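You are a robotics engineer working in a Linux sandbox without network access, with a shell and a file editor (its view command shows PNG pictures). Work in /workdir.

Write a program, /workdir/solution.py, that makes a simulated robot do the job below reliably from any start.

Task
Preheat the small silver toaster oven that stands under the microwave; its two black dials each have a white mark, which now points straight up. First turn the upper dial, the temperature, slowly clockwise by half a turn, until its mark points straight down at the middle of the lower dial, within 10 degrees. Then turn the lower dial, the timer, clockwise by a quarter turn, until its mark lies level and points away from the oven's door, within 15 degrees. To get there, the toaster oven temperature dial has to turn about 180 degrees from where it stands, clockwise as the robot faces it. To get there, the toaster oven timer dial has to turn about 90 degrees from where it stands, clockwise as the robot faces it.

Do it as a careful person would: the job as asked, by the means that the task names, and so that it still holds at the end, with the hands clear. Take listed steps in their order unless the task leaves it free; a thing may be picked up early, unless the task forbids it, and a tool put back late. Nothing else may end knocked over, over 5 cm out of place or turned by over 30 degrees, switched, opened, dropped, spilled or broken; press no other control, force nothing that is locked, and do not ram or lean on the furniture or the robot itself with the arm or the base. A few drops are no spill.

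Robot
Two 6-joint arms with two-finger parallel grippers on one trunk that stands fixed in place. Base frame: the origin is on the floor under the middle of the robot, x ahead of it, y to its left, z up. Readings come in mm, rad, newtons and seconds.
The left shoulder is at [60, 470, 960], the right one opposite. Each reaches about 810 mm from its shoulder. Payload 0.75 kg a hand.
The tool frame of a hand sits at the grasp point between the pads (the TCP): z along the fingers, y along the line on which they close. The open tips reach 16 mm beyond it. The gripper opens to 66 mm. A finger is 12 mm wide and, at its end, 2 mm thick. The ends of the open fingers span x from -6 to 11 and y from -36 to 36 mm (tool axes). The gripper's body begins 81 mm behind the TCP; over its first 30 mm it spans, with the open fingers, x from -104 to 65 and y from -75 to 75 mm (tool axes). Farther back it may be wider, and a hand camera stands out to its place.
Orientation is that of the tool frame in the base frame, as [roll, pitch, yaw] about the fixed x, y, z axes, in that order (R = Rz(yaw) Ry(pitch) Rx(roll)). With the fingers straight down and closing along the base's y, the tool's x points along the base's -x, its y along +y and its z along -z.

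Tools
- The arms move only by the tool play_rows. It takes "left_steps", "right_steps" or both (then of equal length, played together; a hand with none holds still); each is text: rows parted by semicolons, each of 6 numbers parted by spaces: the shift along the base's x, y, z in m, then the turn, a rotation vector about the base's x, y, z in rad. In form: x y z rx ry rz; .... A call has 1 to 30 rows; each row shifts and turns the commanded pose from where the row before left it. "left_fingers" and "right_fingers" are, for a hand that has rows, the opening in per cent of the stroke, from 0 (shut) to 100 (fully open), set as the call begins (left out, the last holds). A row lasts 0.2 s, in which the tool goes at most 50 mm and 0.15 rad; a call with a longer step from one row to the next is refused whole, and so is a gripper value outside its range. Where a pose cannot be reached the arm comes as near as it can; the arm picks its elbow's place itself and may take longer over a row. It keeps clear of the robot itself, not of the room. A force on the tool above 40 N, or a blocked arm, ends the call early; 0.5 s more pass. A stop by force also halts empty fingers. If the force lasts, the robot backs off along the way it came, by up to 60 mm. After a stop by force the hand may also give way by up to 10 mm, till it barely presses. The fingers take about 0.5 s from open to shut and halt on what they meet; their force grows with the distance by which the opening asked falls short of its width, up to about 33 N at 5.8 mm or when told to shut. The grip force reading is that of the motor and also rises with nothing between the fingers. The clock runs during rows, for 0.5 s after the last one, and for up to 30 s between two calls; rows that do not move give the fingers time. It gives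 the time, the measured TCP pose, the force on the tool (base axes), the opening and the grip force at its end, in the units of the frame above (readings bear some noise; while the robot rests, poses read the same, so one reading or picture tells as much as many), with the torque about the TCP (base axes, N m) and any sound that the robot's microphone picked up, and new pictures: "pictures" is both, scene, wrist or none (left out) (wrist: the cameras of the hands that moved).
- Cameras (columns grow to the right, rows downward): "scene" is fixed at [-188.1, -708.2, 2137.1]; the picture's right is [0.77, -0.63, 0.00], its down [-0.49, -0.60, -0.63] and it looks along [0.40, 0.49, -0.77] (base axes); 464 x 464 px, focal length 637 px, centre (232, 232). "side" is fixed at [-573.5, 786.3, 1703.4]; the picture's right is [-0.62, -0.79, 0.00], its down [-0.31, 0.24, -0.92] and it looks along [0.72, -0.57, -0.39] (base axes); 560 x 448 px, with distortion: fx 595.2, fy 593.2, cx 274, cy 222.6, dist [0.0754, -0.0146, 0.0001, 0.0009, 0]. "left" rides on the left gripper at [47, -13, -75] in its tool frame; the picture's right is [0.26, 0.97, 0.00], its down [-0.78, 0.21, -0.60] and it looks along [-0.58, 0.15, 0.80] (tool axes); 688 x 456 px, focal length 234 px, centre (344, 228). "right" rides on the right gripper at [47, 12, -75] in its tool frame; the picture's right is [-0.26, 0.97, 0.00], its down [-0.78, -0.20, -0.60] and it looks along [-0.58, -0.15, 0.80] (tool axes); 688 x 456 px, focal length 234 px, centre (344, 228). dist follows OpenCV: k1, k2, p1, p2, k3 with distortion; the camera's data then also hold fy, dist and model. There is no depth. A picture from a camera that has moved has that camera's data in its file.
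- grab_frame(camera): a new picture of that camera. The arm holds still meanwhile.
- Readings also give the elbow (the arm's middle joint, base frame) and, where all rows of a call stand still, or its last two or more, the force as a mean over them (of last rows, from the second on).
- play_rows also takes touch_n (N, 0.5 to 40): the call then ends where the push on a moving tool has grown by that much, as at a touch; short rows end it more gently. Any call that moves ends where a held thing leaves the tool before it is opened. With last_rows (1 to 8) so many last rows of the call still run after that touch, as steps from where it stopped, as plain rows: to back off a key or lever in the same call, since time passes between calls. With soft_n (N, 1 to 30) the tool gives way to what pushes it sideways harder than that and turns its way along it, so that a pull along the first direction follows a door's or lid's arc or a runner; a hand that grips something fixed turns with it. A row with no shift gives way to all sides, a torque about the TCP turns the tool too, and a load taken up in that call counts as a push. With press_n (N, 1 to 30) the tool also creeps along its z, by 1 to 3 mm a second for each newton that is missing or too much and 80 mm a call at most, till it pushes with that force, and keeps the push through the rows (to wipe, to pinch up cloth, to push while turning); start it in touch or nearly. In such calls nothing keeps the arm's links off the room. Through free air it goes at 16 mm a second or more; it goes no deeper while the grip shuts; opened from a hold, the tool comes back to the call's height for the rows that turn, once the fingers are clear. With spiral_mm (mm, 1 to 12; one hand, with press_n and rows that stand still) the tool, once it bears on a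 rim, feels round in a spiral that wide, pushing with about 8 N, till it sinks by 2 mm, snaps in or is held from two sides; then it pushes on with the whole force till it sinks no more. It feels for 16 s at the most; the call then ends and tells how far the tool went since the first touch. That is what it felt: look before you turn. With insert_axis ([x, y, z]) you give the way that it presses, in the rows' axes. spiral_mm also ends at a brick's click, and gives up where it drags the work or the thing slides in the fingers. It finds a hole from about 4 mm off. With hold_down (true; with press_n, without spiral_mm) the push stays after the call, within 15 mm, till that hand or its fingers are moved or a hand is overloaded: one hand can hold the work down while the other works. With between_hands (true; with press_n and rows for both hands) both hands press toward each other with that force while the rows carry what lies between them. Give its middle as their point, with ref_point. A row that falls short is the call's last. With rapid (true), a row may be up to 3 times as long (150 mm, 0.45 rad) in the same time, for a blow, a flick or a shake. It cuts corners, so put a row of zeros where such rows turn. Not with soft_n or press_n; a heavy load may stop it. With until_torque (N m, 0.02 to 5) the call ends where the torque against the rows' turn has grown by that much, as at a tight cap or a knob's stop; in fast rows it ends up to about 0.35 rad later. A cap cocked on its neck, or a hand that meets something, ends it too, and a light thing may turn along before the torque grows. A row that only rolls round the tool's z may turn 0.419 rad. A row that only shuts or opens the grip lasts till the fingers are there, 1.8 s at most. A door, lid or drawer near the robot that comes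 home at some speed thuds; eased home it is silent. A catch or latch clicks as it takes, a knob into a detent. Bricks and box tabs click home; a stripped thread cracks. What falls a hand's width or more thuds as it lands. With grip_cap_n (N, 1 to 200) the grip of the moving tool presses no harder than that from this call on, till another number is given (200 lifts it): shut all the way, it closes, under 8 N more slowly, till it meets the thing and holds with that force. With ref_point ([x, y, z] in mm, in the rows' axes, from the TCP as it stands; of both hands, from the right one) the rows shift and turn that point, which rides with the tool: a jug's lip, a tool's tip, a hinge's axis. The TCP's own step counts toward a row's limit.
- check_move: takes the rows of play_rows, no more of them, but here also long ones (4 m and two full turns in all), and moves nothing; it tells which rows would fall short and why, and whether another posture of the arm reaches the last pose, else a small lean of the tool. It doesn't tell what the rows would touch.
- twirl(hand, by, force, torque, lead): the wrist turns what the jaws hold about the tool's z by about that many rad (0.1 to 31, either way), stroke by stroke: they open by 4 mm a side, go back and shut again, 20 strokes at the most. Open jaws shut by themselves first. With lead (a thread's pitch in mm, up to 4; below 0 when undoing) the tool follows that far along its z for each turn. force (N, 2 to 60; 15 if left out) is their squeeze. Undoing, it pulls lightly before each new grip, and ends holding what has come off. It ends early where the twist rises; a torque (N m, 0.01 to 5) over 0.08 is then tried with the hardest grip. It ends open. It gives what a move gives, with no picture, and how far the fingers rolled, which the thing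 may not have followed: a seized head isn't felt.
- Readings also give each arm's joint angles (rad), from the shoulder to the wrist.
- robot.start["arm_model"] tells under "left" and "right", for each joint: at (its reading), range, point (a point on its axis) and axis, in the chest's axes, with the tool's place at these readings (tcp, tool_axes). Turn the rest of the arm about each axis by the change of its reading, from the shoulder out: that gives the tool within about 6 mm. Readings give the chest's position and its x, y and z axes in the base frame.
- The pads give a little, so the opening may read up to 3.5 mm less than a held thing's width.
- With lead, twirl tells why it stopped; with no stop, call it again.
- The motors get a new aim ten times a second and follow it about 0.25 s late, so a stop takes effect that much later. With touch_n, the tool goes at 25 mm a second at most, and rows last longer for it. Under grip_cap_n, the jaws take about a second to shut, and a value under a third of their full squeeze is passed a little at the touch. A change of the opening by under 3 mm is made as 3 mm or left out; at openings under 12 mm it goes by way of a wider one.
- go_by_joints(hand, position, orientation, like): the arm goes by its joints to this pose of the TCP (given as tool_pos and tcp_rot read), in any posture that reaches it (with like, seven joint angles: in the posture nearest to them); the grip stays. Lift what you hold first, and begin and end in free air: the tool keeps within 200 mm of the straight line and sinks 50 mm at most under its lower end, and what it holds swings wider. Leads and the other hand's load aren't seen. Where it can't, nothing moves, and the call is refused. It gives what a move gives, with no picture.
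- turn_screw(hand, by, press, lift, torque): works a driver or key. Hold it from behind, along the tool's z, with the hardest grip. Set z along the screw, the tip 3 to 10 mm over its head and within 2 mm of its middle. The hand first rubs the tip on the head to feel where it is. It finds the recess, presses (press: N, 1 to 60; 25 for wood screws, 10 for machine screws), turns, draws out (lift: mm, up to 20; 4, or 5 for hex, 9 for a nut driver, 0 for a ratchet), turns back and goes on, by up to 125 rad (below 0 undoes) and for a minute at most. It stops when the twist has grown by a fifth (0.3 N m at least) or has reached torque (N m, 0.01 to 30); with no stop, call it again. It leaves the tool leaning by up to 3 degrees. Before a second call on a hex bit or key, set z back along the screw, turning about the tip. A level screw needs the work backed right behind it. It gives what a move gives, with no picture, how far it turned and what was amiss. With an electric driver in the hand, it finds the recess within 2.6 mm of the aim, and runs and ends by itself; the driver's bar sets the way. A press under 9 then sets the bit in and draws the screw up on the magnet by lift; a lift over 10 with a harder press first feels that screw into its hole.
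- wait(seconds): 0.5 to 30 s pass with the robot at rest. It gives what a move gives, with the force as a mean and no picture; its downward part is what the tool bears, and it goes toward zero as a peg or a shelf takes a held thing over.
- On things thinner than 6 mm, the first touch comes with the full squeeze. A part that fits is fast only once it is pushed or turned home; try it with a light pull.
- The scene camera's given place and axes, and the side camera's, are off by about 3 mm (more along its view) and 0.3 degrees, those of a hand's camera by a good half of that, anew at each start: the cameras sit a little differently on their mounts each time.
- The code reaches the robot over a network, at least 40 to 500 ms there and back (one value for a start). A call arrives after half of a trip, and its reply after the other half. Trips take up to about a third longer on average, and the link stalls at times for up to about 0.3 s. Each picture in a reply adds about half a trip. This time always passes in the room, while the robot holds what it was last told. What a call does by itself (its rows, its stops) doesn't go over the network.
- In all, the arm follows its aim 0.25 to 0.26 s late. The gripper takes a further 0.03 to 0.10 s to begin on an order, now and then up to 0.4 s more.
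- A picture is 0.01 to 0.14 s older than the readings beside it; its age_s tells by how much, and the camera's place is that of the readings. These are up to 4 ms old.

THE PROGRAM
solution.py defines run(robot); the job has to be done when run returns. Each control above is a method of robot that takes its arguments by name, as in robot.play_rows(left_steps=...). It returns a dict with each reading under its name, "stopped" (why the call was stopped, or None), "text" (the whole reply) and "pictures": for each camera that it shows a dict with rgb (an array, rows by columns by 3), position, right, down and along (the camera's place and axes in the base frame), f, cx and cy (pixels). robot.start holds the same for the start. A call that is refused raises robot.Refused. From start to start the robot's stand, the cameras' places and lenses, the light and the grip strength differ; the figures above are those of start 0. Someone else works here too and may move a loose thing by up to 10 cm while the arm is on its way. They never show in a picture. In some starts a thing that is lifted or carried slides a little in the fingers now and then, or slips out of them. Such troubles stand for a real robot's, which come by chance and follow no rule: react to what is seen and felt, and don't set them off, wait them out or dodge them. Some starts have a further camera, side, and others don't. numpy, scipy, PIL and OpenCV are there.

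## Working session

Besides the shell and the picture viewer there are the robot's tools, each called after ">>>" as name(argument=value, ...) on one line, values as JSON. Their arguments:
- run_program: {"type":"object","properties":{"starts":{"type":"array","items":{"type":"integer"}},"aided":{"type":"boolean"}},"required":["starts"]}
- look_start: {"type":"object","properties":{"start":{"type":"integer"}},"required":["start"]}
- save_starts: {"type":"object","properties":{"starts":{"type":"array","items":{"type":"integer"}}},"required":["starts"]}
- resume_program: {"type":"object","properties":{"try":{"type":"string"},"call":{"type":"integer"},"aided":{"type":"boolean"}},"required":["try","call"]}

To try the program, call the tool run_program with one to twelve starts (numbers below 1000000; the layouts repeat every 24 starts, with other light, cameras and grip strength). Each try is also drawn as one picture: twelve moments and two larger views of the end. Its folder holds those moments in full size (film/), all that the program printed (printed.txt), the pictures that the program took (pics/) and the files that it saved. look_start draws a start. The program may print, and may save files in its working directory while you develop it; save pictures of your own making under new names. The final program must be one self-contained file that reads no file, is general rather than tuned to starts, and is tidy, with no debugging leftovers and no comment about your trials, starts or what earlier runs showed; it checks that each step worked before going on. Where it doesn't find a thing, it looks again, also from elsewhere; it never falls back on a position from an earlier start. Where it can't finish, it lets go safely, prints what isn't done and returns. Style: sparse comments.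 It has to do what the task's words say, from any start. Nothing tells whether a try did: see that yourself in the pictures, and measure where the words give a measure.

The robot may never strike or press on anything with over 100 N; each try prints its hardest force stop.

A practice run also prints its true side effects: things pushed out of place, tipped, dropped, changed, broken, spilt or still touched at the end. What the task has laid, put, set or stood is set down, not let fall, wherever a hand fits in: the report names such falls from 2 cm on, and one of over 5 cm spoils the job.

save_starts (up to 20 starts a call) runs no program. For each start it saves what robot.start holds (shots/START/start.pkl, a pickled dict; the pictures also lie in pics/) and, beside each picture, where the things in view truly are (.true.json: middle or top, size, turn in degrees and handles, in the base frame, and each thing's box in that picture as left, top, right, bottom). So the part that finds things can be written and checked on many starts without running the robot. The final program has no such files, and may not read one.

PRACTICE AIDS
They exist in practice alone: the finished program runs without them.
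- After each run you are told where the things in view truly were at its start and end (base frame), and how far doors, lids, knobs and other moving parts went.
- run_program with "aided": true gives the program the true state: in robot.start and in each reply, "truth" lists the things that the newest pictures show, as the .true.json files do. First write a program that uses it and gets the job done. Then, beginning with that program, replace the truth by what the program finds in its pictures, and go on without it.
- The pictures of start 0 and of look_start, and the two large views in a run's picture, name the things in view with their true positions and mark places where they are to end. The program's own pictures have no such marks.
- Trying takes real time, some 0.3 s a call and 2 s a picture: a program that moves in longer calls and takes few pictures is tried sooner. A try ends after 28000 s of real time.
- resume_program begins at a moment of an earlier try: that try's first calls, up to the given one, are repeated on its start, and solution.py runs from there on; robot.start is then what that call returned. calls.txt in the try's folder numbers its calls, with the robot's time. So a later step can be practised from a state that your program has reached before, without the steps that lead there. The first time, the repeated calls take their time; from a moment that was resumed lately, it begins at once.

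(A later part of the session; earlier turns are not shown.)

>>> run_program(starts=[1200,1201,1202,1203,1204,1205,1206,1207,1208,1209,1210,1211], aided=false)

```text
start 1200: the program ran to its end; ended at 73 s after 31 calls; force stops 0; side effects: none; picture: runs/011_start1200/film.png
truly, at the start (base frame, mm): toaster oven temperature dial middle [473.0, 44.0, 1127.0], turned to 0.0 degrees (shut 0.0, open 270.0); toaster oven timer dial middle [473.0, 44.0, 1013.0], turned to 0.0 degrees (shut 0.0, open 270.0); copier ink door middle [276.0, 611.0, 1009.0], turned to 0.0 degrees (shut 0.0, open 105.0); ink cartridge middle [345.0, 610.0, 1003.0], turned -90.0 degrees; copier scan key middle [280.0, 705.0, 1102.0], slid to -0.0 (shut 0.0, open 2.0); copier stop key middle [269.0, 705.0, 1070.0], slid to -0.0 (shut 0.0, open 2.0); toaster oven door middle [487.0, 279.0, 1069.0], turned to -0.0 degrees (shut 0.0, open 88.0); copier clean key middle [269.0, 750.0, 1070.0], slid to -0.0 (shut 0.0, open 2.0); copier middle [468.0, 790.0, 1019.0], turned -90.0 degrees; copier lid middle [484.0, 836.0, 1164.0], turned to -0.0 degrees (shut 0.0, open 43.0); microwave door middle [456.0, 291.0, 1506.0], turned to 0.0 degrees (shut 0.0, open 100.0)
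truly, at the end (base frame, mm): toaster oven temperature dial middle [473.0, 44.0, 1127.0], turned to 182.3 degrees (shut 0.0, open 270.0); toaster oven timer dial middle [473.0, 44.0, 1013.0], turned to 89.4 degrees (shut 0.0, open 270.0); toaster oven door middle [487.0, 279.0, 1069.0], turned to -0.0 degrees (shut 0.0, open 88.0); freezer door middle [307.0, 280.0, 710.0], turned to 0.0 degrees (shut 0.0, open 105.0); microwave stop button middle [440.0, 64.0, 1401.0], slid to -0.0 (shut 0.0, open 2.0); microwave start button middle [440.0, 20.0, 1401.0], slid to -0.0 (shut 0.0, open 2.0)
truly, parts that move: toaster oven temperature dial turns from 0 (shut) to 270 (open) degrees: 0 at the start, 0 to 182.3 on the way, 182.3 at the end; toaster oven timer dial turns from 0 (shut) to 270 (open) degrees: 0 at the start, 0 to 90.2 on the way, 89.4 at the end; copier ink door turns from 0 (shut) to 105 (open) degrees: 0 at the start, 0 to 0 on the way, 0 at the end; copier scan key slides from 0 (shut) to 2 (open) mm: -0 at the start, -0 to -0 on the way, -0 at the end; copier stop key slides from 0 (shut) to 2 (open) mm: -0 at the start, -0 to -0 on the way, -0 at the end; toaster oven door turns from 0 (shut) to 88 (open) degrees: -0 at the start, -0 to -0 on the way, -0 at the end; copier clean key slides from 0 (shut) to 2 (open) mm: -0 at the start, -0 to -0 on the way, -0 at the end; copier lid turns from 0 (shut) to 43 (open) degrees: -0 at the start, -0 to -0 on the way, -0 at the end
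The temperature dial stands at 181 degrees.
The timer dial stands at 89 degrees.

start 1201: the program ran to its end; ended at 84 s after 37 calls; force stops 0; side effects: none; picture: runs/011_start1201/film.png
truly, at the start (base frame, mm): toaster oven temperature dial middle [573.0, -6.0, 1127.0], turned to 0.0 degrees (shut 0.0, open 270.0); toaster oven timer dial middle [573.0, -6.0, 1013.0], turned to 0.0 degrees (shut 0.0, open 270.0); copier ink door middle [376.0, 561.0, 1009.0], turned to 0.0 degrees (shut 0.0, open 105.0); ink cartridge middle [445.0, 560.0, 1003.0], turned -90.0 degrees; toaster oven door middle [587.0, 229.0, 1069.0], turned to -0.0 degrees (shut 0.0, open 88.0); copier paper drawer middle [517.0, 740.0, 933.0], slid to 0.0 (shut 0.0, open 280.0); copier middle [568.0, 740.0, 1019.0], turned -90.0 degrees; copier lid middle [584.0, 786.0, 1164.0], turned to -0.0 degrees (shut 0.0, open 43.0); paper stack middle [560.0, 740.0, 929.0], turned -90.0 degrees
truly, at the end (base frame, mm): toaster oven temperature dial middle [573.0, -6.0, 1127.0], turned to 181.5 degrees (shut 0.0, open 270.0); toaster oven timer dial middle [573.0, -6.0, 1013.0], turned to 89.6 degrees (shut 0.0, open 270.0); toaster oven door middle [587.0, 229.0, 1069.0], turned to -0.0 degrees (shut 0.0, open 88.0); freezer door middle [407.0, 230.0, 710.0], turned to 0.0 degrees (shut 0.0, open 105.0); microwave stop button middle [540.0, 14.0, 1401.0], slid to -0.0 (shut 0.0, open 2.0); microwave start button middle [540.0, -30.0, 1401.0], slid to -0.0 (shut 0.0, open 2.0)
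truly, parts that move: toaster oven temperature dial turns from 0 (shut) to 270 (open) degrees: 0 at the start, 0 to 181.5 on the way, 181.5 at the end; toaster oven timer dial turns from 0 (shut) to 270 (open) degrees: 0 at the start, 0 to 90.3 on the way, 89.6 at the end; copier ink door turns from 0 (shut) to 105 (open) degrees: 0 at the start, 0 to 0 on the way, 0 at the end; toaster oven door turns from 0 (shut) to 88 (open) degrees: -0 at the start, -0 to -0 on the way, -0 at the end; copier paper drawer slides from 0 (shut) to 280 (open) mm: 0 at the start, 0 to 0 on the way, 0 at the end; copier lid turns from 0 (shut) to 43 (open) degrees: -0 at the start, -0 to -0 on the way, -0 at the end; microwave stop button slides from 0 (shut) to 2 (open) mm: -0 at the start, -0 to -0 on the way, -0 at the end; freezer door turns from 0 (shut) to 105 (open) degrees: 0 at the start, 0 to 0 on the way, 0 at the end
The temperature dial stands at 180 degrees.
The timer dial stands at 89 degrees.

start 1202: the program ran to its end; ended at 77 s after 33 calls; force stops 0; side effects: none; picture: runs/011_start1202/film.png
truly, at the start (base frame, mm): toaster oven temperature dial middle [523.0, 44.0, 1127.0], turned to 0.0 degrees (shut 0.0, open 270.0); toaster oven timer dial middle [523.0, 44.0, 1013.0], turned to 0.0 degrees (shut 0.0, open 270.0); copier ink door middle [326.0, 611.0, 1009.0], turned to 0.0 degrees (shut 0.0, open 105.0); copier scan key middle [330.0, 705.0, 1102.0], slid to -0.0 (shut 0.0, open 2.0); copier stop key middle [319.0, 705.0, 1070.0], slid to -0.0 (shut 0.0, open 2.0); copier copy key middle [330.0, 750.0, 1102.0], slid to -0.0 (shut 0.0, open 2.0); copier clean key middle [319.0, 750.0, 1070.0], slid to -0.0 (shut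 0.0, open 2.0); toaster oven door middle [537.0, 279.0, 1069.0], turned to -0.0 degrees (shut 0.0, open 88.0); copier paper drawer middle [467.0, 790.0, 933.0], slid to 0.0 (shut 0.0, open 280.0); copier middle [518.0, 790.0, 1019.0], turned -90.0 degrees; copier lid middle [534.0, 836.0, 1164.0], turned to -0.0 degrees (shut 0.0, open 43.0); microwave door middle [506.0, 291.0, 1506.0], turned to 0.0 degrees (shut 0.0, open 100.0)
truly, at the end (base frame, mm): toaster oven temperature dial middle [523.0, 44.0, 1127.0], turned to 180.4 degrees (shut 0.0, open 270.0); toaster oven timer dial middle [523.0, 44.0, 1013.0], turned to 88.9 degrees (shut 0.0, open 270.0); toaster oven door middle [537.0, 279.0, 1069.0], turned to -0.0 degrees (shut 0.0, open 88.0); freezer door middle [357.0, 280.0, 710.0], turned to 0.0 degrees (shut 0.0, open 105.0); microwave stop button middle [490.0, 64.0, 1401.0], slid to -0.0 (shut 0.0, open 2.0); microwave start button middle [490.0, 20.0, 1401.0], slid to -0.0 (shut 0.0, open 2.0)
truly, parts that move: toaster oven temperature dial turns from 0 (shut) to 270 (open) degrees: 0 at the start, 0 to 180.4 on the way, 180.4 at the end; toaster oven timer dial turns from 0 (shut) to 270 (open) degrees: 0 at the start, 0 to 89.7 on the way, 88.9 at the end; copier ink door turns from 0 (shut) to 105 (open) degrees: 0 at the start, 0 to 0 on the way, 0 at the end; copier scan key slides from 0 (shut) to 2 (open) mm: -0 at the start, -0 to -0 on the way, -0 at the end; copier stop key slides from 0 (shut) to 2 (open) mm: -0 at the start, -0 to -0 on the way, -0 at the end; copier copy key slides from 0 (shut) to 2 (open) mm: -0 at the start, -0 to -0 on the way, -0 at the end; copier clean key slides from 0 (shut) to 2 (open) mm: -0 at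 the start, -0 to -0 on the way, -0 at the end; toaster oven door turns from 0 (shut) to 88 (open) degrees: -0 at the start, -0 to -0 on the way, -0 at the end
The temperature dial stands at 178 degrees.
The timer dial stands at 88 degrees.

start 1203: the program ran to its end; ended at 83 s after 33 calls; force stops 0; side effects: none; picture: runs/011_start1203/film.png
truly, at the start (base frame, mm): toaster oven temperature dial middle [473.0, 44.0, 1127.0], turned to 0.0 degrees (shut 0.0, open 270.0); toaster oven timer dial middle [473.0, 44.0, 1013.0], turned to 0.0 degrees (shut 0.0, open 270.0); copier ink door middle [276.0, 611.0, 1009.0], turned to 0.0 degrees (shut 0.0, open 105.0); ink cartridge middle [345.0, 610.0, 1003.0], turned -90.0 degrees; copier scan key middle [280.0, 705.0, 1102.0], slid to -0.0 (shut 0.0, open 2.0); copier stop key middle [269.0, 705.0, 1070.0], slid to -0.0 (shut 0.0, open 2.0); copier copy key middle [280.0, 750.0, 1102.0], slid to -0.0 (shut 0.0, open 2.0); toaster oven door middle [487.0, 279.0, 1069.0], turned to -0.0 degrees (shut 0.0, open 88.0); copier clean key middle [269.0, 750.0, 1070.0], slid to -0.0 (shut 0.0, open 2.0); copier middle [468.0, 790.0, 1019.0], turned -90.0 degrees; copier paper drawer middle [417.0, 790.0, 933.0], slid to 0.0 (shut 0.0, open 280.0); copier lid middle [484.0, 836.0, 1164.0], turned to -0.0 degrees (shut 0.0, open 43.0); paper stack middle [460.0, 790.0, 929.0], turned -90.0 degrees; microwave door middle [456.0, 291.0, 1506.0], turned to 0.0 degrees (shut 0.0, open 100.0); microwave turntable middle [626.0, 283.0, 1398.0], turned to 0.0 degrees (shut 0.0, open 90.0)
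truly, at the end (base frame, mm): toaster oven temperature dial middle [473.0, 44.0, 1127.0], turned to 183.1 degrees (shut 0.0, open 270.0); toaster oven timer dial middle [473.0, 44.0, 1013.0], turned to 89.1 degrees (shut 0.0, open 270.0); toaster oven door middle [487.0, 279.0, 1069.0], turned to -0.0 degrees (shut 0.0, open 88.0); freezer door middle [307.0, 280.0, 710.0], turned to 0.0 degrees (shut 0.0, open 105.0); microwave stop button middle [440.0, 64.0, 1401.0], slid to -0.0 (shut 0.0, open 2.0); microwave start button middle [440.0, 20.0, 1401.0], slid to -0.0 (shut 0.0, open 2.0)
truly, parts that move: toaster oven temperature dial turns from 0 (shut) to 270 (open) degrees: 0 at the start, 0 to 183.1 on the way, 183.1 at the end; toaster oven timer dial turns from 0 (shut) to 270 (open) degrees: 0 at the start, 0 to 90.1 on the way, 89.1 at the end; copier ink door turns from 0 (shut) to 105 (open) degrees: 0 at the start, 0 to 0 on the way, 0 at the end; copier scan key slides from 0 (shut) to 2 (open) mm: -0 at the start, -0 to -0 on the way, -0 at the end; copier stop key slides from 0 (shut) to 2 (open) mm: -0 at the start, -0 to -0 on the way, -0 at the end; copier copy key slides from 0 (shut) to 2 (open) mm: -0 at the start, -0 to -0 on the way, -0 at the end; toaster oven door turns from 0 (shut) to 88 (open) degrees: -0 at the start, -0 to -0 on the way, -0 at the end; copier clean key slides from 0 (shut) to 2 (open) mm: -0 at the start, -0 to -0 on the way, -0 at the end
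The temperature dial stands at 181 degrees.
The timer dial stands at 88 degrees.

start 1204: the program ran to its end; ended at 76 s after 31 calls; force stops 0; side effects: none; picture: runs/011_start1204/film.png
truly, at the start (base frame, mm): toaster oven temperature dial middle [573.0, -6.0, 1127.0], turned to 0.0 degrees (shut 0.0, open 270.0); toaster oven timer dial middle [573.0, -6.0, 1013.0], turned to 0.0 degrees (shut 0.0, open 270.0); copier ink door middle [376.0, 561.0, 1009.0], turned to 0.0 degrees (shut 0.0, open 105.0); copier scan key middle [380.0, 655.0, 1102.0], slid to -0.0 (shut 0.0, open 2.0); copier stop key middle [369.0, 655.0, 1070.0], slid to -0.0 (shut 0.0, open 2.0); ink cartridge middle [445.0, 560.0, 1003.0], turned -90.0 degrees; toaster oven door middle [587.0, 229.0, 1069.0], turned to -0.0 degrees (shut 0.0, open 88.0); copier paper drawer middle [517.0, 740.0, 933.0], slid to 0.0 (shut 0.0, open 280.0); copier middle [568.0, 740.0, 1019.0], turned -90.0 degrees; copier lid middle [584.0, 786.0, 1164.0], turned to -0.0 degrees (shut 0.0, open 43.0); paper stack middle [560.0, 740.0, 929.0], turned -90.0 degrees
truly, at the end (base frame, mm): toaster oven temperature dial middle [573.0, -6.0, 1127.0], turned to 179.9 degrees (shut 0.0, open 270.0); toaster oven timer dial middle [573.0, -6.0, 1013.0], turned to 89.9 degrees (shut 0.0, open 270.0); toaster oven door middle [587.0, 229.0, 1069.0], turned to -0.0 degrees (shut 0.0, open 88.0); freezer door middle [407.0, 230.0, 710.0], turned to 0.0 degrees (shut 0.0, open 105.0); microwave stop button middle [540.0, 14.0, 1401.0], slid to -0.0 (shut 0.0, open 2.0); microwave start button middle [540.0, -30.0, 1401.0], slid to -0.0 (shut 0.0, open 2.0)
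truly, parts that move: toaster oven temperature dial turns from 0 (shut) to 270 (open) degrees: 0 at the start, 0 to 179.9 on the way, 179.9 at the end; toaster oven timer dial turns from 0 (shut) to 270 (open) degrees: 0 at the start, 0 to 90.7 on the way, 89.9 at the end; copier ink door turns from 0 (shut) to 105 (open) degrees: 0 at the start, 0 to 0 on the way, 0 at the end; copier scan key slides from 0 (shut) to 2 (open) mm: -0 at the start, -0 to -0 on the way, -0 at the end; copier stop key slides from 0 (shut) to 2 (open) mm: -0 at the start, -0 to -0 on the way, -0 at the end; toaster oven door turns from 0 (shut) to 88 (open) degrees: -0 at the start, -0 to -0 on the way, -0 at the end; copier paper drawer slides from 0 (shut) to 280 (open) mm: 0 at the start, 0 to 0 on the way, 0 at the end; copier lid turns from 0 (shut) to 43 (open) degrees: -0 at the start, -0 to -0 on the way, -0 at the end
The temperature dial stands at 179 degrees.
The timer dial stands at 89 degrees.

start 1205: the program ran to its end; ended at 83 s after 37 calls; force stops 0; side effects: none; picture: runs/011_start1205/film.png
truly, at the start (base frame, mm): toaster oven temperature dial middle [573.0, -6.0, 1127.0], turned to 0.0 degrees (shut 0.0, open 270.0); toaster oven timer dial middle [573.0, -6.0, 1013.0], turned to 0.0 degrees (shut 0.0, open 270.0); copier ink door middle [376.0, 561.0, 1009.0], turned to 0.0 degrees (shut 0.0, open 105.0); copier scan key middle [380.0, 655.0, 1102.0], slid to -0.0 (shut 0.0, open 2.0); copier stop key middle [369.0, 655.0, 1070.0], slid to -0.0 (shut 0.0, open 2.0); ink cartridge middle [445.0, 560.0, 1003.0], turned -90.0 degrees; copier clean key middle [369.0, 700.0, 1070.0], slid to -0.0 (shut 0.0, open 2.0); toaster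 oven door middle [587.0, 229.0, 1069.0], turned to -0.0 degrees (shut 0.0, open 88.0); copier paper drawer middle [517.0, 740.0, 933.0], slid to 0.0 (shut 0.0, open 280.0); copier middle [568.0, 740.0, 1019.0], turned -90.0 degrees; copier lid middle [584.0, 786.0, 1164.0], turned to -0.0 degrees (shut 0.0, open 43.0)
truly, at the end (base frame, mm): toaster oven temperature dial middle [573.0, -6.0, 1127.0], turned to 179.4 degrees (shut 0.0, open 270.0); toaster oven timer dial middle [573.0, -6.0, 1013.0], turned to 90.5 degrees (shut 0.0, open 270.0); toaster oven door middle [587.0, 229.0, 1069.0], turned to -0.0 degrees (shut 0.0, open 88.0); freezer door middle [407.0, 230.0, 710.0], turned to 0.0 degrees (shut 0.0, open 105.0); microwave stop button middle [540.0, 14.0, 1401.0], slid to -0.0 (shut 0.0, open 2.0); microwave start button middle [540.0, -30.0, 1401.0], slid to -0.0 (shut 0.0, open 2.0)
truly, parts that move: toaster oven temperature dial turns from 0 (shut) to 270 (open) degrees: 0 at the start, 0 to 179.4 on the way, 179.4 at the end; toaster oven timer dial turns from 0 (shut) to 270 (open) degrees: 0 at the start, 0 to 91.4 on the way, 90.5 at the end; copier ink door turns from 0 (shut) to 105 (open) degrees: 0 at the start, 0 to 0 on the way, 0 at the end; copier scan key slides from 0 (shut) to 2 (open) mm: -0 at the start, -0 to -0 on the way, -0 at the end; copier stop key slides from 0 (shut) to 2 (open) mm: -0 at the start, -0 to -0 on the way, -0 at the end; copier clean key slides from 0 (shut) to 2 (open) mm: -0 at the start, -0 to -0 on the way, -0 at the end; toaster oven door turns from 0 (shut) to 88 (open) degrees: -0 at the start, -0 to -0 on the way, -0 at the end; copier paper drawer slides from 0 (shut) to 280 (open) mm: 0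 at the start, 0 to 0 on the way, 0 at the end
The temperature dial stands at 177 degrees.
The timer dial stands at 90 degrees.

start 1206: the program ran to its end; ended at 74 s after 34 calls; force stops 0; side effects: none; picture: runs/011_start1206/film.png
truly, at the start (base frame, mm): toaster oven temperature dial middle [473.0, 44.0, 1127.0], turned to 0.0 degrees (shut 0.0, open 270.0); toaster oven timer dial middle [473.0, 44.0, 1013.0], turned to 0.0 degrees (shut 0.0, open 270.0); copier ink door middle [276.0, 611.0, 1009.0], turned to 0.0 degrees (shut 0.0, open 105.0); ink cartridge middle [345.0, 610.0, 1003.0], turned -90.0 degrees; toaster oven door middle [487.0, 279.0, 1069.0], turned to -0.0 degrees (shut 0.0, open 88.0); copier middle [468.0, 790.0, 1019.0], turned -90.0 degrees; copier lid middle [484.0, 836.0, 1164.0], turned to -0.0 degrees (shut 0.0, open 43.0); microwave door middle [456.0, 291.0, 1506.0], turned to 0.0 degrees (shut 0.0, open 100.0)
truly, at the end (base frame, mm): toaster oven temperature dial middle [473.0, 44.0, 1127.0], turned to 179.6 degrees (shut 0.0, open 270.0); toaster oven timer dial middle [473.0, 44.0, 1013.0], turned to 89.5 degrees (shut 0.0, open 270.0); toaster oven door middle [487.0, 279.0, 1069.0], turned to -0.0 degrees (shut 0.0, open 88.0); microwave stop button middle [440.0, 64.0, 1401.0], slid to -0.0 (shut 0.0, open 2.0); microwave start button middle [440.0, 20.0, 1401.0], slid to -0.0 (shut 0.0, open 2.0)
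truly, parts that move: toaster oven temperature dial turns from 0 (shut) to 270 (open) degrees: 0 at the start, 0 to 179.6 on the way, 179.6 at the end; toaster oven timer dial turns from 0 (shut) to 270 (open) degrees: 0 at the start, 0 to 90.3 on the way, 89.5 at the end; copier ink door turns from 0 (shut) to 105 (open) degrees: 0 at the start, 0 to 0 on the way, 0 at the end; toaster oven door turns from 0 (shut) to 88 (open) degrees: -0 at the start, -0 to -0 on the way, -0 at the end; copier lid turns from 0 (shut) to 43 (open) degrees: -0 at the start, -0 to -0 on the way, -0 at the end; microwave door turns from 0 (shut) to 100 (open) degrees: 0 at the start, 0 to 0 on the way, 0 at the end; microwave stop button slides from 0 (shut) to 2 (open) mm: -0 at the start, -0 to -0 on the way, -0 at the end; microwave start button slides from 0 (shut) to 2 (open) mm: -0 at the start, -0 to -0 on the way, -0 at the end
The temperature dial stands at 178 degrees.
The timer dial stands at 89 degrees.

start 1207: the program ran to its end; ended at 79 s after 37 calls; force stops 0; side effects: none; picture: runs/011_start1207/film.png
truly, at the start (base frame, mm): toaster oven temperature dial middle [573.0, -6.0, 1127.0], turned to 0.0 degrees (shut 0.0, open 270.0); toaster oven timer dial middle [573.0, -6.0, 1013.0], turned to 0.0 degrees (shut 0.0, open 270.0); copier ink door middle [376.0, 561.0, 1009.0], turned to 0.0 degrees (shut 0.0, open 105.0); copier scan key middle [380.0, 655.0, 1102.0], slid to -0.0 (shut 0.0, open 2.0); ink cartridge middle [445.0, 560.0, 1003.0], turned -90.0 degrees; copier copy key middle [380.0, 700.0, 1102.0], slid to -0.0 (shut 0.0, open 2.0); copier clean key middle [369.0, 700.0, 1070.0], slid to -0.0 (shut 0.0, open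 2.0); toaster oven door middle [587.0, 229.0, 1069.0], turned to -0.0 degrees (shut 0.0, open 88.0); copier paper drawer middle [517.0, 740.0, 933.0], slid to 0.0 (shut 0.0, open 280.0); copier middle [568.0, 740.0, 1019.0], turned -90.0 degrees; copier lid middle [584.0, 786.0, 1164.0], turned to -0.0 degrees (shut 0.0, open 43.0)
truly, at the end (base frame, mm): toaster oven temperature dial middle [573.0, -6.0, 1127.0], turned to 179.2 degrees (shut 0.0, open 270.0); toaster oven timer dial middle [573.0, -6.0, 1013.0], turned to 89.1 degrees (shut 0.0, open 270.0); toaster oven door middle [587.0, 229.0, 1069.0], turned to -0.0 degrees (shut 0.0, open 88.0); freezer door middle [407.0, 230.0, 710.0], turned to 0.0 degrees (shut 0.0, open 105.0); microwave stop button middle [540.0, 14.0, 1401.0], slid to -0.0 (shut 0.0, open 2.0); microwave start button middle [540.0, -30.0, 1401.0], slid to -0.0 (shut 0.0, open 2.0)
truly, parts that move: toaster oven temperature dial turns from 0 (shut) to 270 (open) degrees: 0 at the start, 0 to 179.2 on the way, 179.2 at the end; toaster oven timer dial turns from 0 (shut) to 270 (open) degrees: 0 at the start, 0 to 89.9 on the way, 89.1 at the end; copier ink door turns from 0 (shut) to 105 (open) degrees: 0 at the start, 0 to 0 on the way, 0 at the end; copier scan key slides from 0 (shut) to 2 (open) mm: -0 at the start, -0 to -0 on the way, -0 at the end; copier copy key slides from 0 (shut) to 2 (open) mm: -0 at the start, -0 to -0 on the way, -0 at the end; copier clean key slides from 0 (shut) to 2 (open) mm: -0 at the start, -0 to -0 on the way, -0 at the end; toaster oven door turns from 0 (shut) to 88 (open) degrees: -0 at the start, -0 to -0 on the way, -0 at the end; copier paper drawer slides from 0 (shut) to 280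 (open) mm: 0 at the start, 0 to 0 on the way, 0 at the end
The temperature dial stands at 178 degrees.
The timer dial stands at 87 degrees.

start 1208: the program ran to its end; ended at 83 s after 37 calls; force stops 0; side effects: none; picture: runs/011_start1208/film.png
truly, at the start (base frame, mm): toaster oven temperature dial middle [523.0, 44.0, 1127.0], turned to 0.0 degrees (shut 0.0, open 270.0); toaster oven timer dial middle [523.0, 44.0, 1013.0], turned to 0.0 degrees (shut 0.0, open 270.0); copier ink door middle [326.0, 611.0, 1009.0], turned to 0.0 degrees (shut 0.0, open 105.0); copier scan key middle [330.0, 705.0, 1102.0], slid to -0.0 (shut 0.0, open 2.0); copier stop key middle [319.0, 705.0, 1070.0], slid to -0.0 (shut 0.0, open 2.0); copier copy key middle [330.0, 750.0, 1102.0], slid to -0.0 (shut 0.0, open 2.0); copier clean key middle [319.0, 750.0, 1070.0], slid to -0.0 (shut 0.0, open 2.0); toaster oven door middle [537.0, 279.0, 1069.0], turned to -0.0 degrees (shut 0.0, open 88.0); copier paper drawer middle [467.0, 790.0, 933.0], slid to 0.0 (shut 0.0, open 280.0); copier middle [518.0, 790.0, 1019.0], turned -90.0 degrees; copier lid middle [534.0, 836.0, 1164.0], turned to -0.0 degrees (shut 0.0, open 43.0); microwave door middle [506.0, 291.0, 1506.0], turned to 0.0 degrees (shut 0.0, open 100.0)
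truly, at the end (base frame, mm): toaster oven temperature dial middle [523.0, 44.0, 1127.0], turned to 181.8 degrees (shut 0.0, open 270.0); toaster oven timer dial middle [523.0, 44.0, 1013.0], turned to 89.2 degrees (shut 0.0, open 270.0); toaster oven door middle [537.0, 279.0, 1069.0], turned to -0.0 degrees (shut 0.0, open 88.0); freezer door middle [357.0, 280.0, 710.0], turned to 0.0 degrees (shut 0.0, open 105.0); microwave stop button middle [490.0, 64.0, 1401.0], slid to -0.0 (shut 0.0, open 2.0); microwave start button middle [490.0, 20.0, 1401.0], slid to -0.0 (shut 0.0, open 2.0)
truly, parts that move: toaster oven temperature dial turns from 0 (shut) to 270 (open) degrees: 0 at the start, 0 to 181.8 on the way, 181.8 at the end; toaster oven timer dial turns from 0 (shut) to 270 (open) degrees: 0 at the start, 0 to 90.1 on the way, 89.2 at the end; copier ink door turns from 0 (shut) to 105 (open) degrees: 0 at the start, 0 to 0 on the way, 0 at the end; copier scan key slides from 0 (shut) to 2 (open) mm: -0 at the start, -0 to -0 on the way, -0 at the end; copier stop key slides from 0 (shut) to 2 (open) mm: -0 at the start, -0 to -0 on the way, -0 at the end; copier copy key slides from 0 (shut) to 2 (open) mm: -0 at the start, -0 to -0 on the way, -0 at the end; copier clean key slides from 0 (shut) to 2 (open) mm: -0 at the start, -0 to -0 on the way, -0 at the end; toaster oven door turns from 0 (shut) to 88 (open) degrees: -0 at the start, -0 to -0 on the way, -0 at the end
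The temperature dial stands at 181 degrees.
The timer dial stands at 88 degrees.

start 1209: the program ran to its end; ended at 77 s after 31 calls; force stops 0; side effects: none; picture: runs/011_start1209/film.png
truly, at the start (base frame, mm): toaster oven temperature dial middle [473.0, 44.0, 1127.0], turned to 0.0 degrees (shut 0.0, open 270.0); toaster oven timer dial middle [473.0, 44.0, 1013.0], turned to 0.0 degrees (shut 0.0, open 270.0); copier ink door middle [276.0, 611.0, 1009.0], turned to 0.0 degrees (shut 0.0, open 105.0); ink cartridge middle [345.0, 610.0, 1003.0], turned -90.0 degrees; copier scan key middle [280.0, 705.0, 1102.0], slid to -0.0 (shut 0.0, open 2.0); copier stop key middle [269.0, 705.0, 1070.0], slid to -0.0 (shut 0.0, open 2.0); toaster oven door middle [487.0, 279.0, 1069.0], turned to -0.0 degrees (shut 0.0, open 88.0); copier copy key middle [280.0, 750.0, 1102.0], slid to -0.0 (shut 0.0, open 2.0); copier clean key middle [269.0, 750.0, 1070.0], slid to -0.0 (shut 0.0, open 2.0); copier middle [468.0, 790.0, 1019.0], turned -90.0 degrees; copier paper drawer middle [417.0, 790.0, 933.0], slid to 0.0 (shut 0.0, open 280.0); copier lid middle [484.0, 836.0, 1164.0], turned to -0.0 degrees (shut 0.0, open 43.0); microwave door middle [456.0, 291.0, 1506.0], turned to 0.0 degrees (shut 0.0, open 100.0); microwave turntable middle [626.0, 283.0, 1398.0], turned to 0.0 degrees (shut 0.0, open 90.0)
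truly, at the end (base frame, mm): toaster oven temperature dial middle [473.0, 44.0, 1127.0], turned to 180.5 degrees (shut 0.0, open 270.0); toaster oven timer dial middle [473.0, 44.0, 1013.0], turned to 89.3 degrees (shut 0.0, open 270.0); toaster oven door middle [487.0, 279.0, 1069.0], turned to -0.0 degrees (shut 0.0, open 88.0); freezer door middle [307.0, 280.0, 710.0], turned to 0.0 degrees (shut 0.0, open 105.0); microwave stop button middle [440.0, 64.0, 1401.0], slid to -0.0 (shut 0.0, open 2.0); microwave start button middle [440.0, 20.0, 1401.0], slid to -0.0 (shut 0.0, open 2.0)
truly, parts that move: toaster oven temperature dial turns from 0 (shut) to 270 (open) degrees: 0 at the start, 0 to 180.5 on the way, 180.5 at the end; toaster oven timer dial turns from 0 (shut) to 270 (open) degrees: 0 at the start, 0 to 90.2 on the way, 89.3 at the end; copier ink door turns from 0 (shut) to 105 (open) degrees: 0 at the start, 0 to 0 on the way, 0 at the end; copier scan key slides from 0 (shut) to 2 (open) mm: -0 at the start, -0 to -0 on the way, -0 at the end; copier stop key slides from 0 (shut) to 2 (open) mm: -0 at the start, -0 to -0 on the way, -0 at the end; toaster oven door turns from 0 (shut) to 88 (open) degrees: -0 at the start, -0 to -0 on the way, -0 at the end; copier copy key slides from 0 (shut) to 2 (open) mm: -0 at the start, -0 to -0 on the way, -0 at the end; copier clean key slides from 0 (shut) to 2 (open) mm: -0 at the start, -0 to -0 on the way, -0 at the end
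The temperature dial stands at 179 degrees.
The timer dial stands at 89 degrees.

start 1210: the program ran to its end; ended at 81 s after 37 calls; force stops 0; side effects: none; picture: runs/011_start1210/film.png
truly, at the start (base frame, mm): toaster oven temperature dial middle [573.0, -6.0, 1127.0], turned to 0.0 degrees (shut 0.0, open 270.0); toaster oven timer dial middle [573.0, -6.0, 1013.0], turned to 0.0 degrees (shut 0.0, open 270.0); copier ink door middle [376.0, 561.0, 1009.0], turned to 0.0 degrees (shut 0.0, open 105.0); copier scan key middle [380.0, 655.0, 1102.0], slid to -0.0 (shut 0.0, open 2.0); ink cartridge middle [445.0, 560.0, 1003.0], turned -90.0 degrees; toaster oven door middle [587.0, 229.0, 1069.0], turned to -0.0 degrees (shut 0.0, open 88.0); copier paper drawer middle [517.0, 740.0, 933.0], slid to 0.0 (shut 0.0, open 280.0); copier middle [568.0, 740.0, 1019.0], turned -90.0 degrees; copier lid middle [584.0, 786.0, 1164.0], turned to -0.0 degrees (shut 0.0, open 43.0)
truly, at the end (base frame, mm): toaster oven temperature dial middle [573.0, -6.0, 1127.0], turned to 181.6 degrees (shut 0.0, open 270.0); toaster oven timer dial middle [573.0, -6.0, 1013.0], turned to 89.3 degrees (shut 0.0, open 270.0); toaster oven door middle [587.0, 229.0, 1069.0], turned to -0.0 degrees (shut 0.0, open 88.0); freezer door middle [407.0, 230.0, 710.0], turned to 0.0 degrees (shut 0.0, open 105.0); microwave stop button middle [540.0, 14.0, 1401.0], slid to -0.0 (shut 0.0, open 2.0); microwave start button middle [540.0, -30.0, 1401.0], slid to -0.0 (shut 0.0, open 2.0)
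truly, parts that move: toaster oven temperature dial turns from 0 (shut) to 270 (open) degrees: 0 at the start, 0 to 181.6 on the way, 181.6 at the end; toaster oven timer dial turns from 0 (shut) to 270 (open) degrees: 0 at the start, 0 to 90 on the way, 89.3 at the end; copier ink door turns from 0 (shut) to 105 (open) degrees: 0 at the start, 0 to 0 on the way, 0 at the end; copier scan key slides from 0 (shut) to 2 (open) mm: -0 at the start, -0 to -0 on the way, -0 at the end; toaster oven door turns from 0 (shut) to 88 (open) degrees: -0 at the start, -0 to -0 on the way, -0 at the end; copier paper drawer slides from 0 (shut) to 280 (open) mm: 0 at the start, 0 to 0 on the way, 0 at the end; copier lid turns from 0 (shut) to 43 (open) degrees: -0 at the start, -0 to -0 on the way, -0 at the end; microwave stop button slides from 0 (shut) to 2 (open) mm: -0 at the start, -0 to -0 on the way, -0 at the end
The temperature dial stands at 181 degrees.
The timer dial stands at 89 degrees.

start 1211: the program ran to its end; ended at 77 s after 31 calls; force stops 0; side effects: none; picture: runs/011_start1211/film.png
truly, at the start (base frame, mm): toaster oven temperature dial middle [573.0, -6.0, 1127.0], turned to 0.0 degrees (shut 0.0, open 270.0); toaster oven timer dial middle [573.0, -6.0, 1013.0], turned to 0.0 degrees (shut 0.0, open 270.0); copier ink door middle [376.0, 561.0, 1009.0], turned to 0.0 degrees (shut 0.0, open 105.0); copier scan key middle [380.0, 655.0, 1102.0], slid to -0.0 (shut 0.0, open 2.0); copier stop key middle [369.0, 655.0, 1070.0], slid to -0.0 (shut 0.0, open 2.0); ink cartridge middle [445.0, 560.0, 1003.0], turned -90.0 degrees; copier clean key middle [369.0, 700.0, 1070.0], slid to -0.0 (shut 0.0, open 2.0);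 toaster oven door middle [587.0, 229.0, 1069.0], turned to -0.0 degrees (shut 0.0, open 88.0); copier paper drawer middle [517.0, 740.0, 933.0], slid to 0.0 (shut 0.0, open 280.0); copier middle [568.0, 740.0, 1019.0], turned -90.0 degrees; copier lid middle [584.0, 786.0, 1164.0], turned to -0.0 degrees (shut 0.0, open 43.0); paper stack middle [560.0, 740.0, 929.0], turned -90.0 degrees
truly, at the end (base frame, mm): toaster oven temperature dial middle [573.0, -6.0, 1127.0], turned to 179.8 degrees (shut 0.0, open 270.0); toaster oven timer dial middle [573.0, -6.0, 1013.0], turned to 89.1 degrees (shut 0.0, open 270.0); toaster oven door middle [587.0, 229.0, 1069.0], turned to -0.0 degrees (shut 0.0, open 88.0); freezer door middle [407.0, 230.0, 710.0], turned to 0.0 degrees (shut 0.0, open 105.0); microwave stop button middle [540.0, 14.0, 1401.0], slid to -0.0 (shut 0.0, open 2.0); microwave start button middle [540.0, -30.0, 1401.0], slid to -0.0 (shut 0.0, open 2.0)
truly, parts that move: toaster oven temperature dial turns from 0 (shut) to 270 (open) degrees: 0 at the start, 0 to 179.8 on the way, 179.8 at the end; toaster oven timer dial turns from 0 (shut) to 270 (open) degrees: 0 at the start, 0 to 90 on the way, 89.1 at the end; copier ink door turns from 0 (shut) to 105 (open) degrees: 0 at the start, 0 to 0 on the way, 0 at the end; copier scan key slides from 0 (shut) to 2 (open) mm: -0 at the start, -0 to -0 on the way, -0 at the end; copier stop key slides from 0 (shut) to 2 (open) mm: -0 at the start, -0 to -0 on the way, -0 at the end; copier clean key slides from 0 (shut) to 2 (open) mm: -0 at the start, -0 to -0 on the way, -0 at the end; toaster oven door turns from 0 (shut) to 88 (open) degrees: -0 at the start, -0 to -0 on the way, -0 at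 the end; copier paper drawer slides from 0 (shut) to 280 (open) mm: 0 at the start, 0 to 0 on the way, 0 at the end
The temperature dial stands at 178 degrees.
The timer dial stands at 88 degrees.
```

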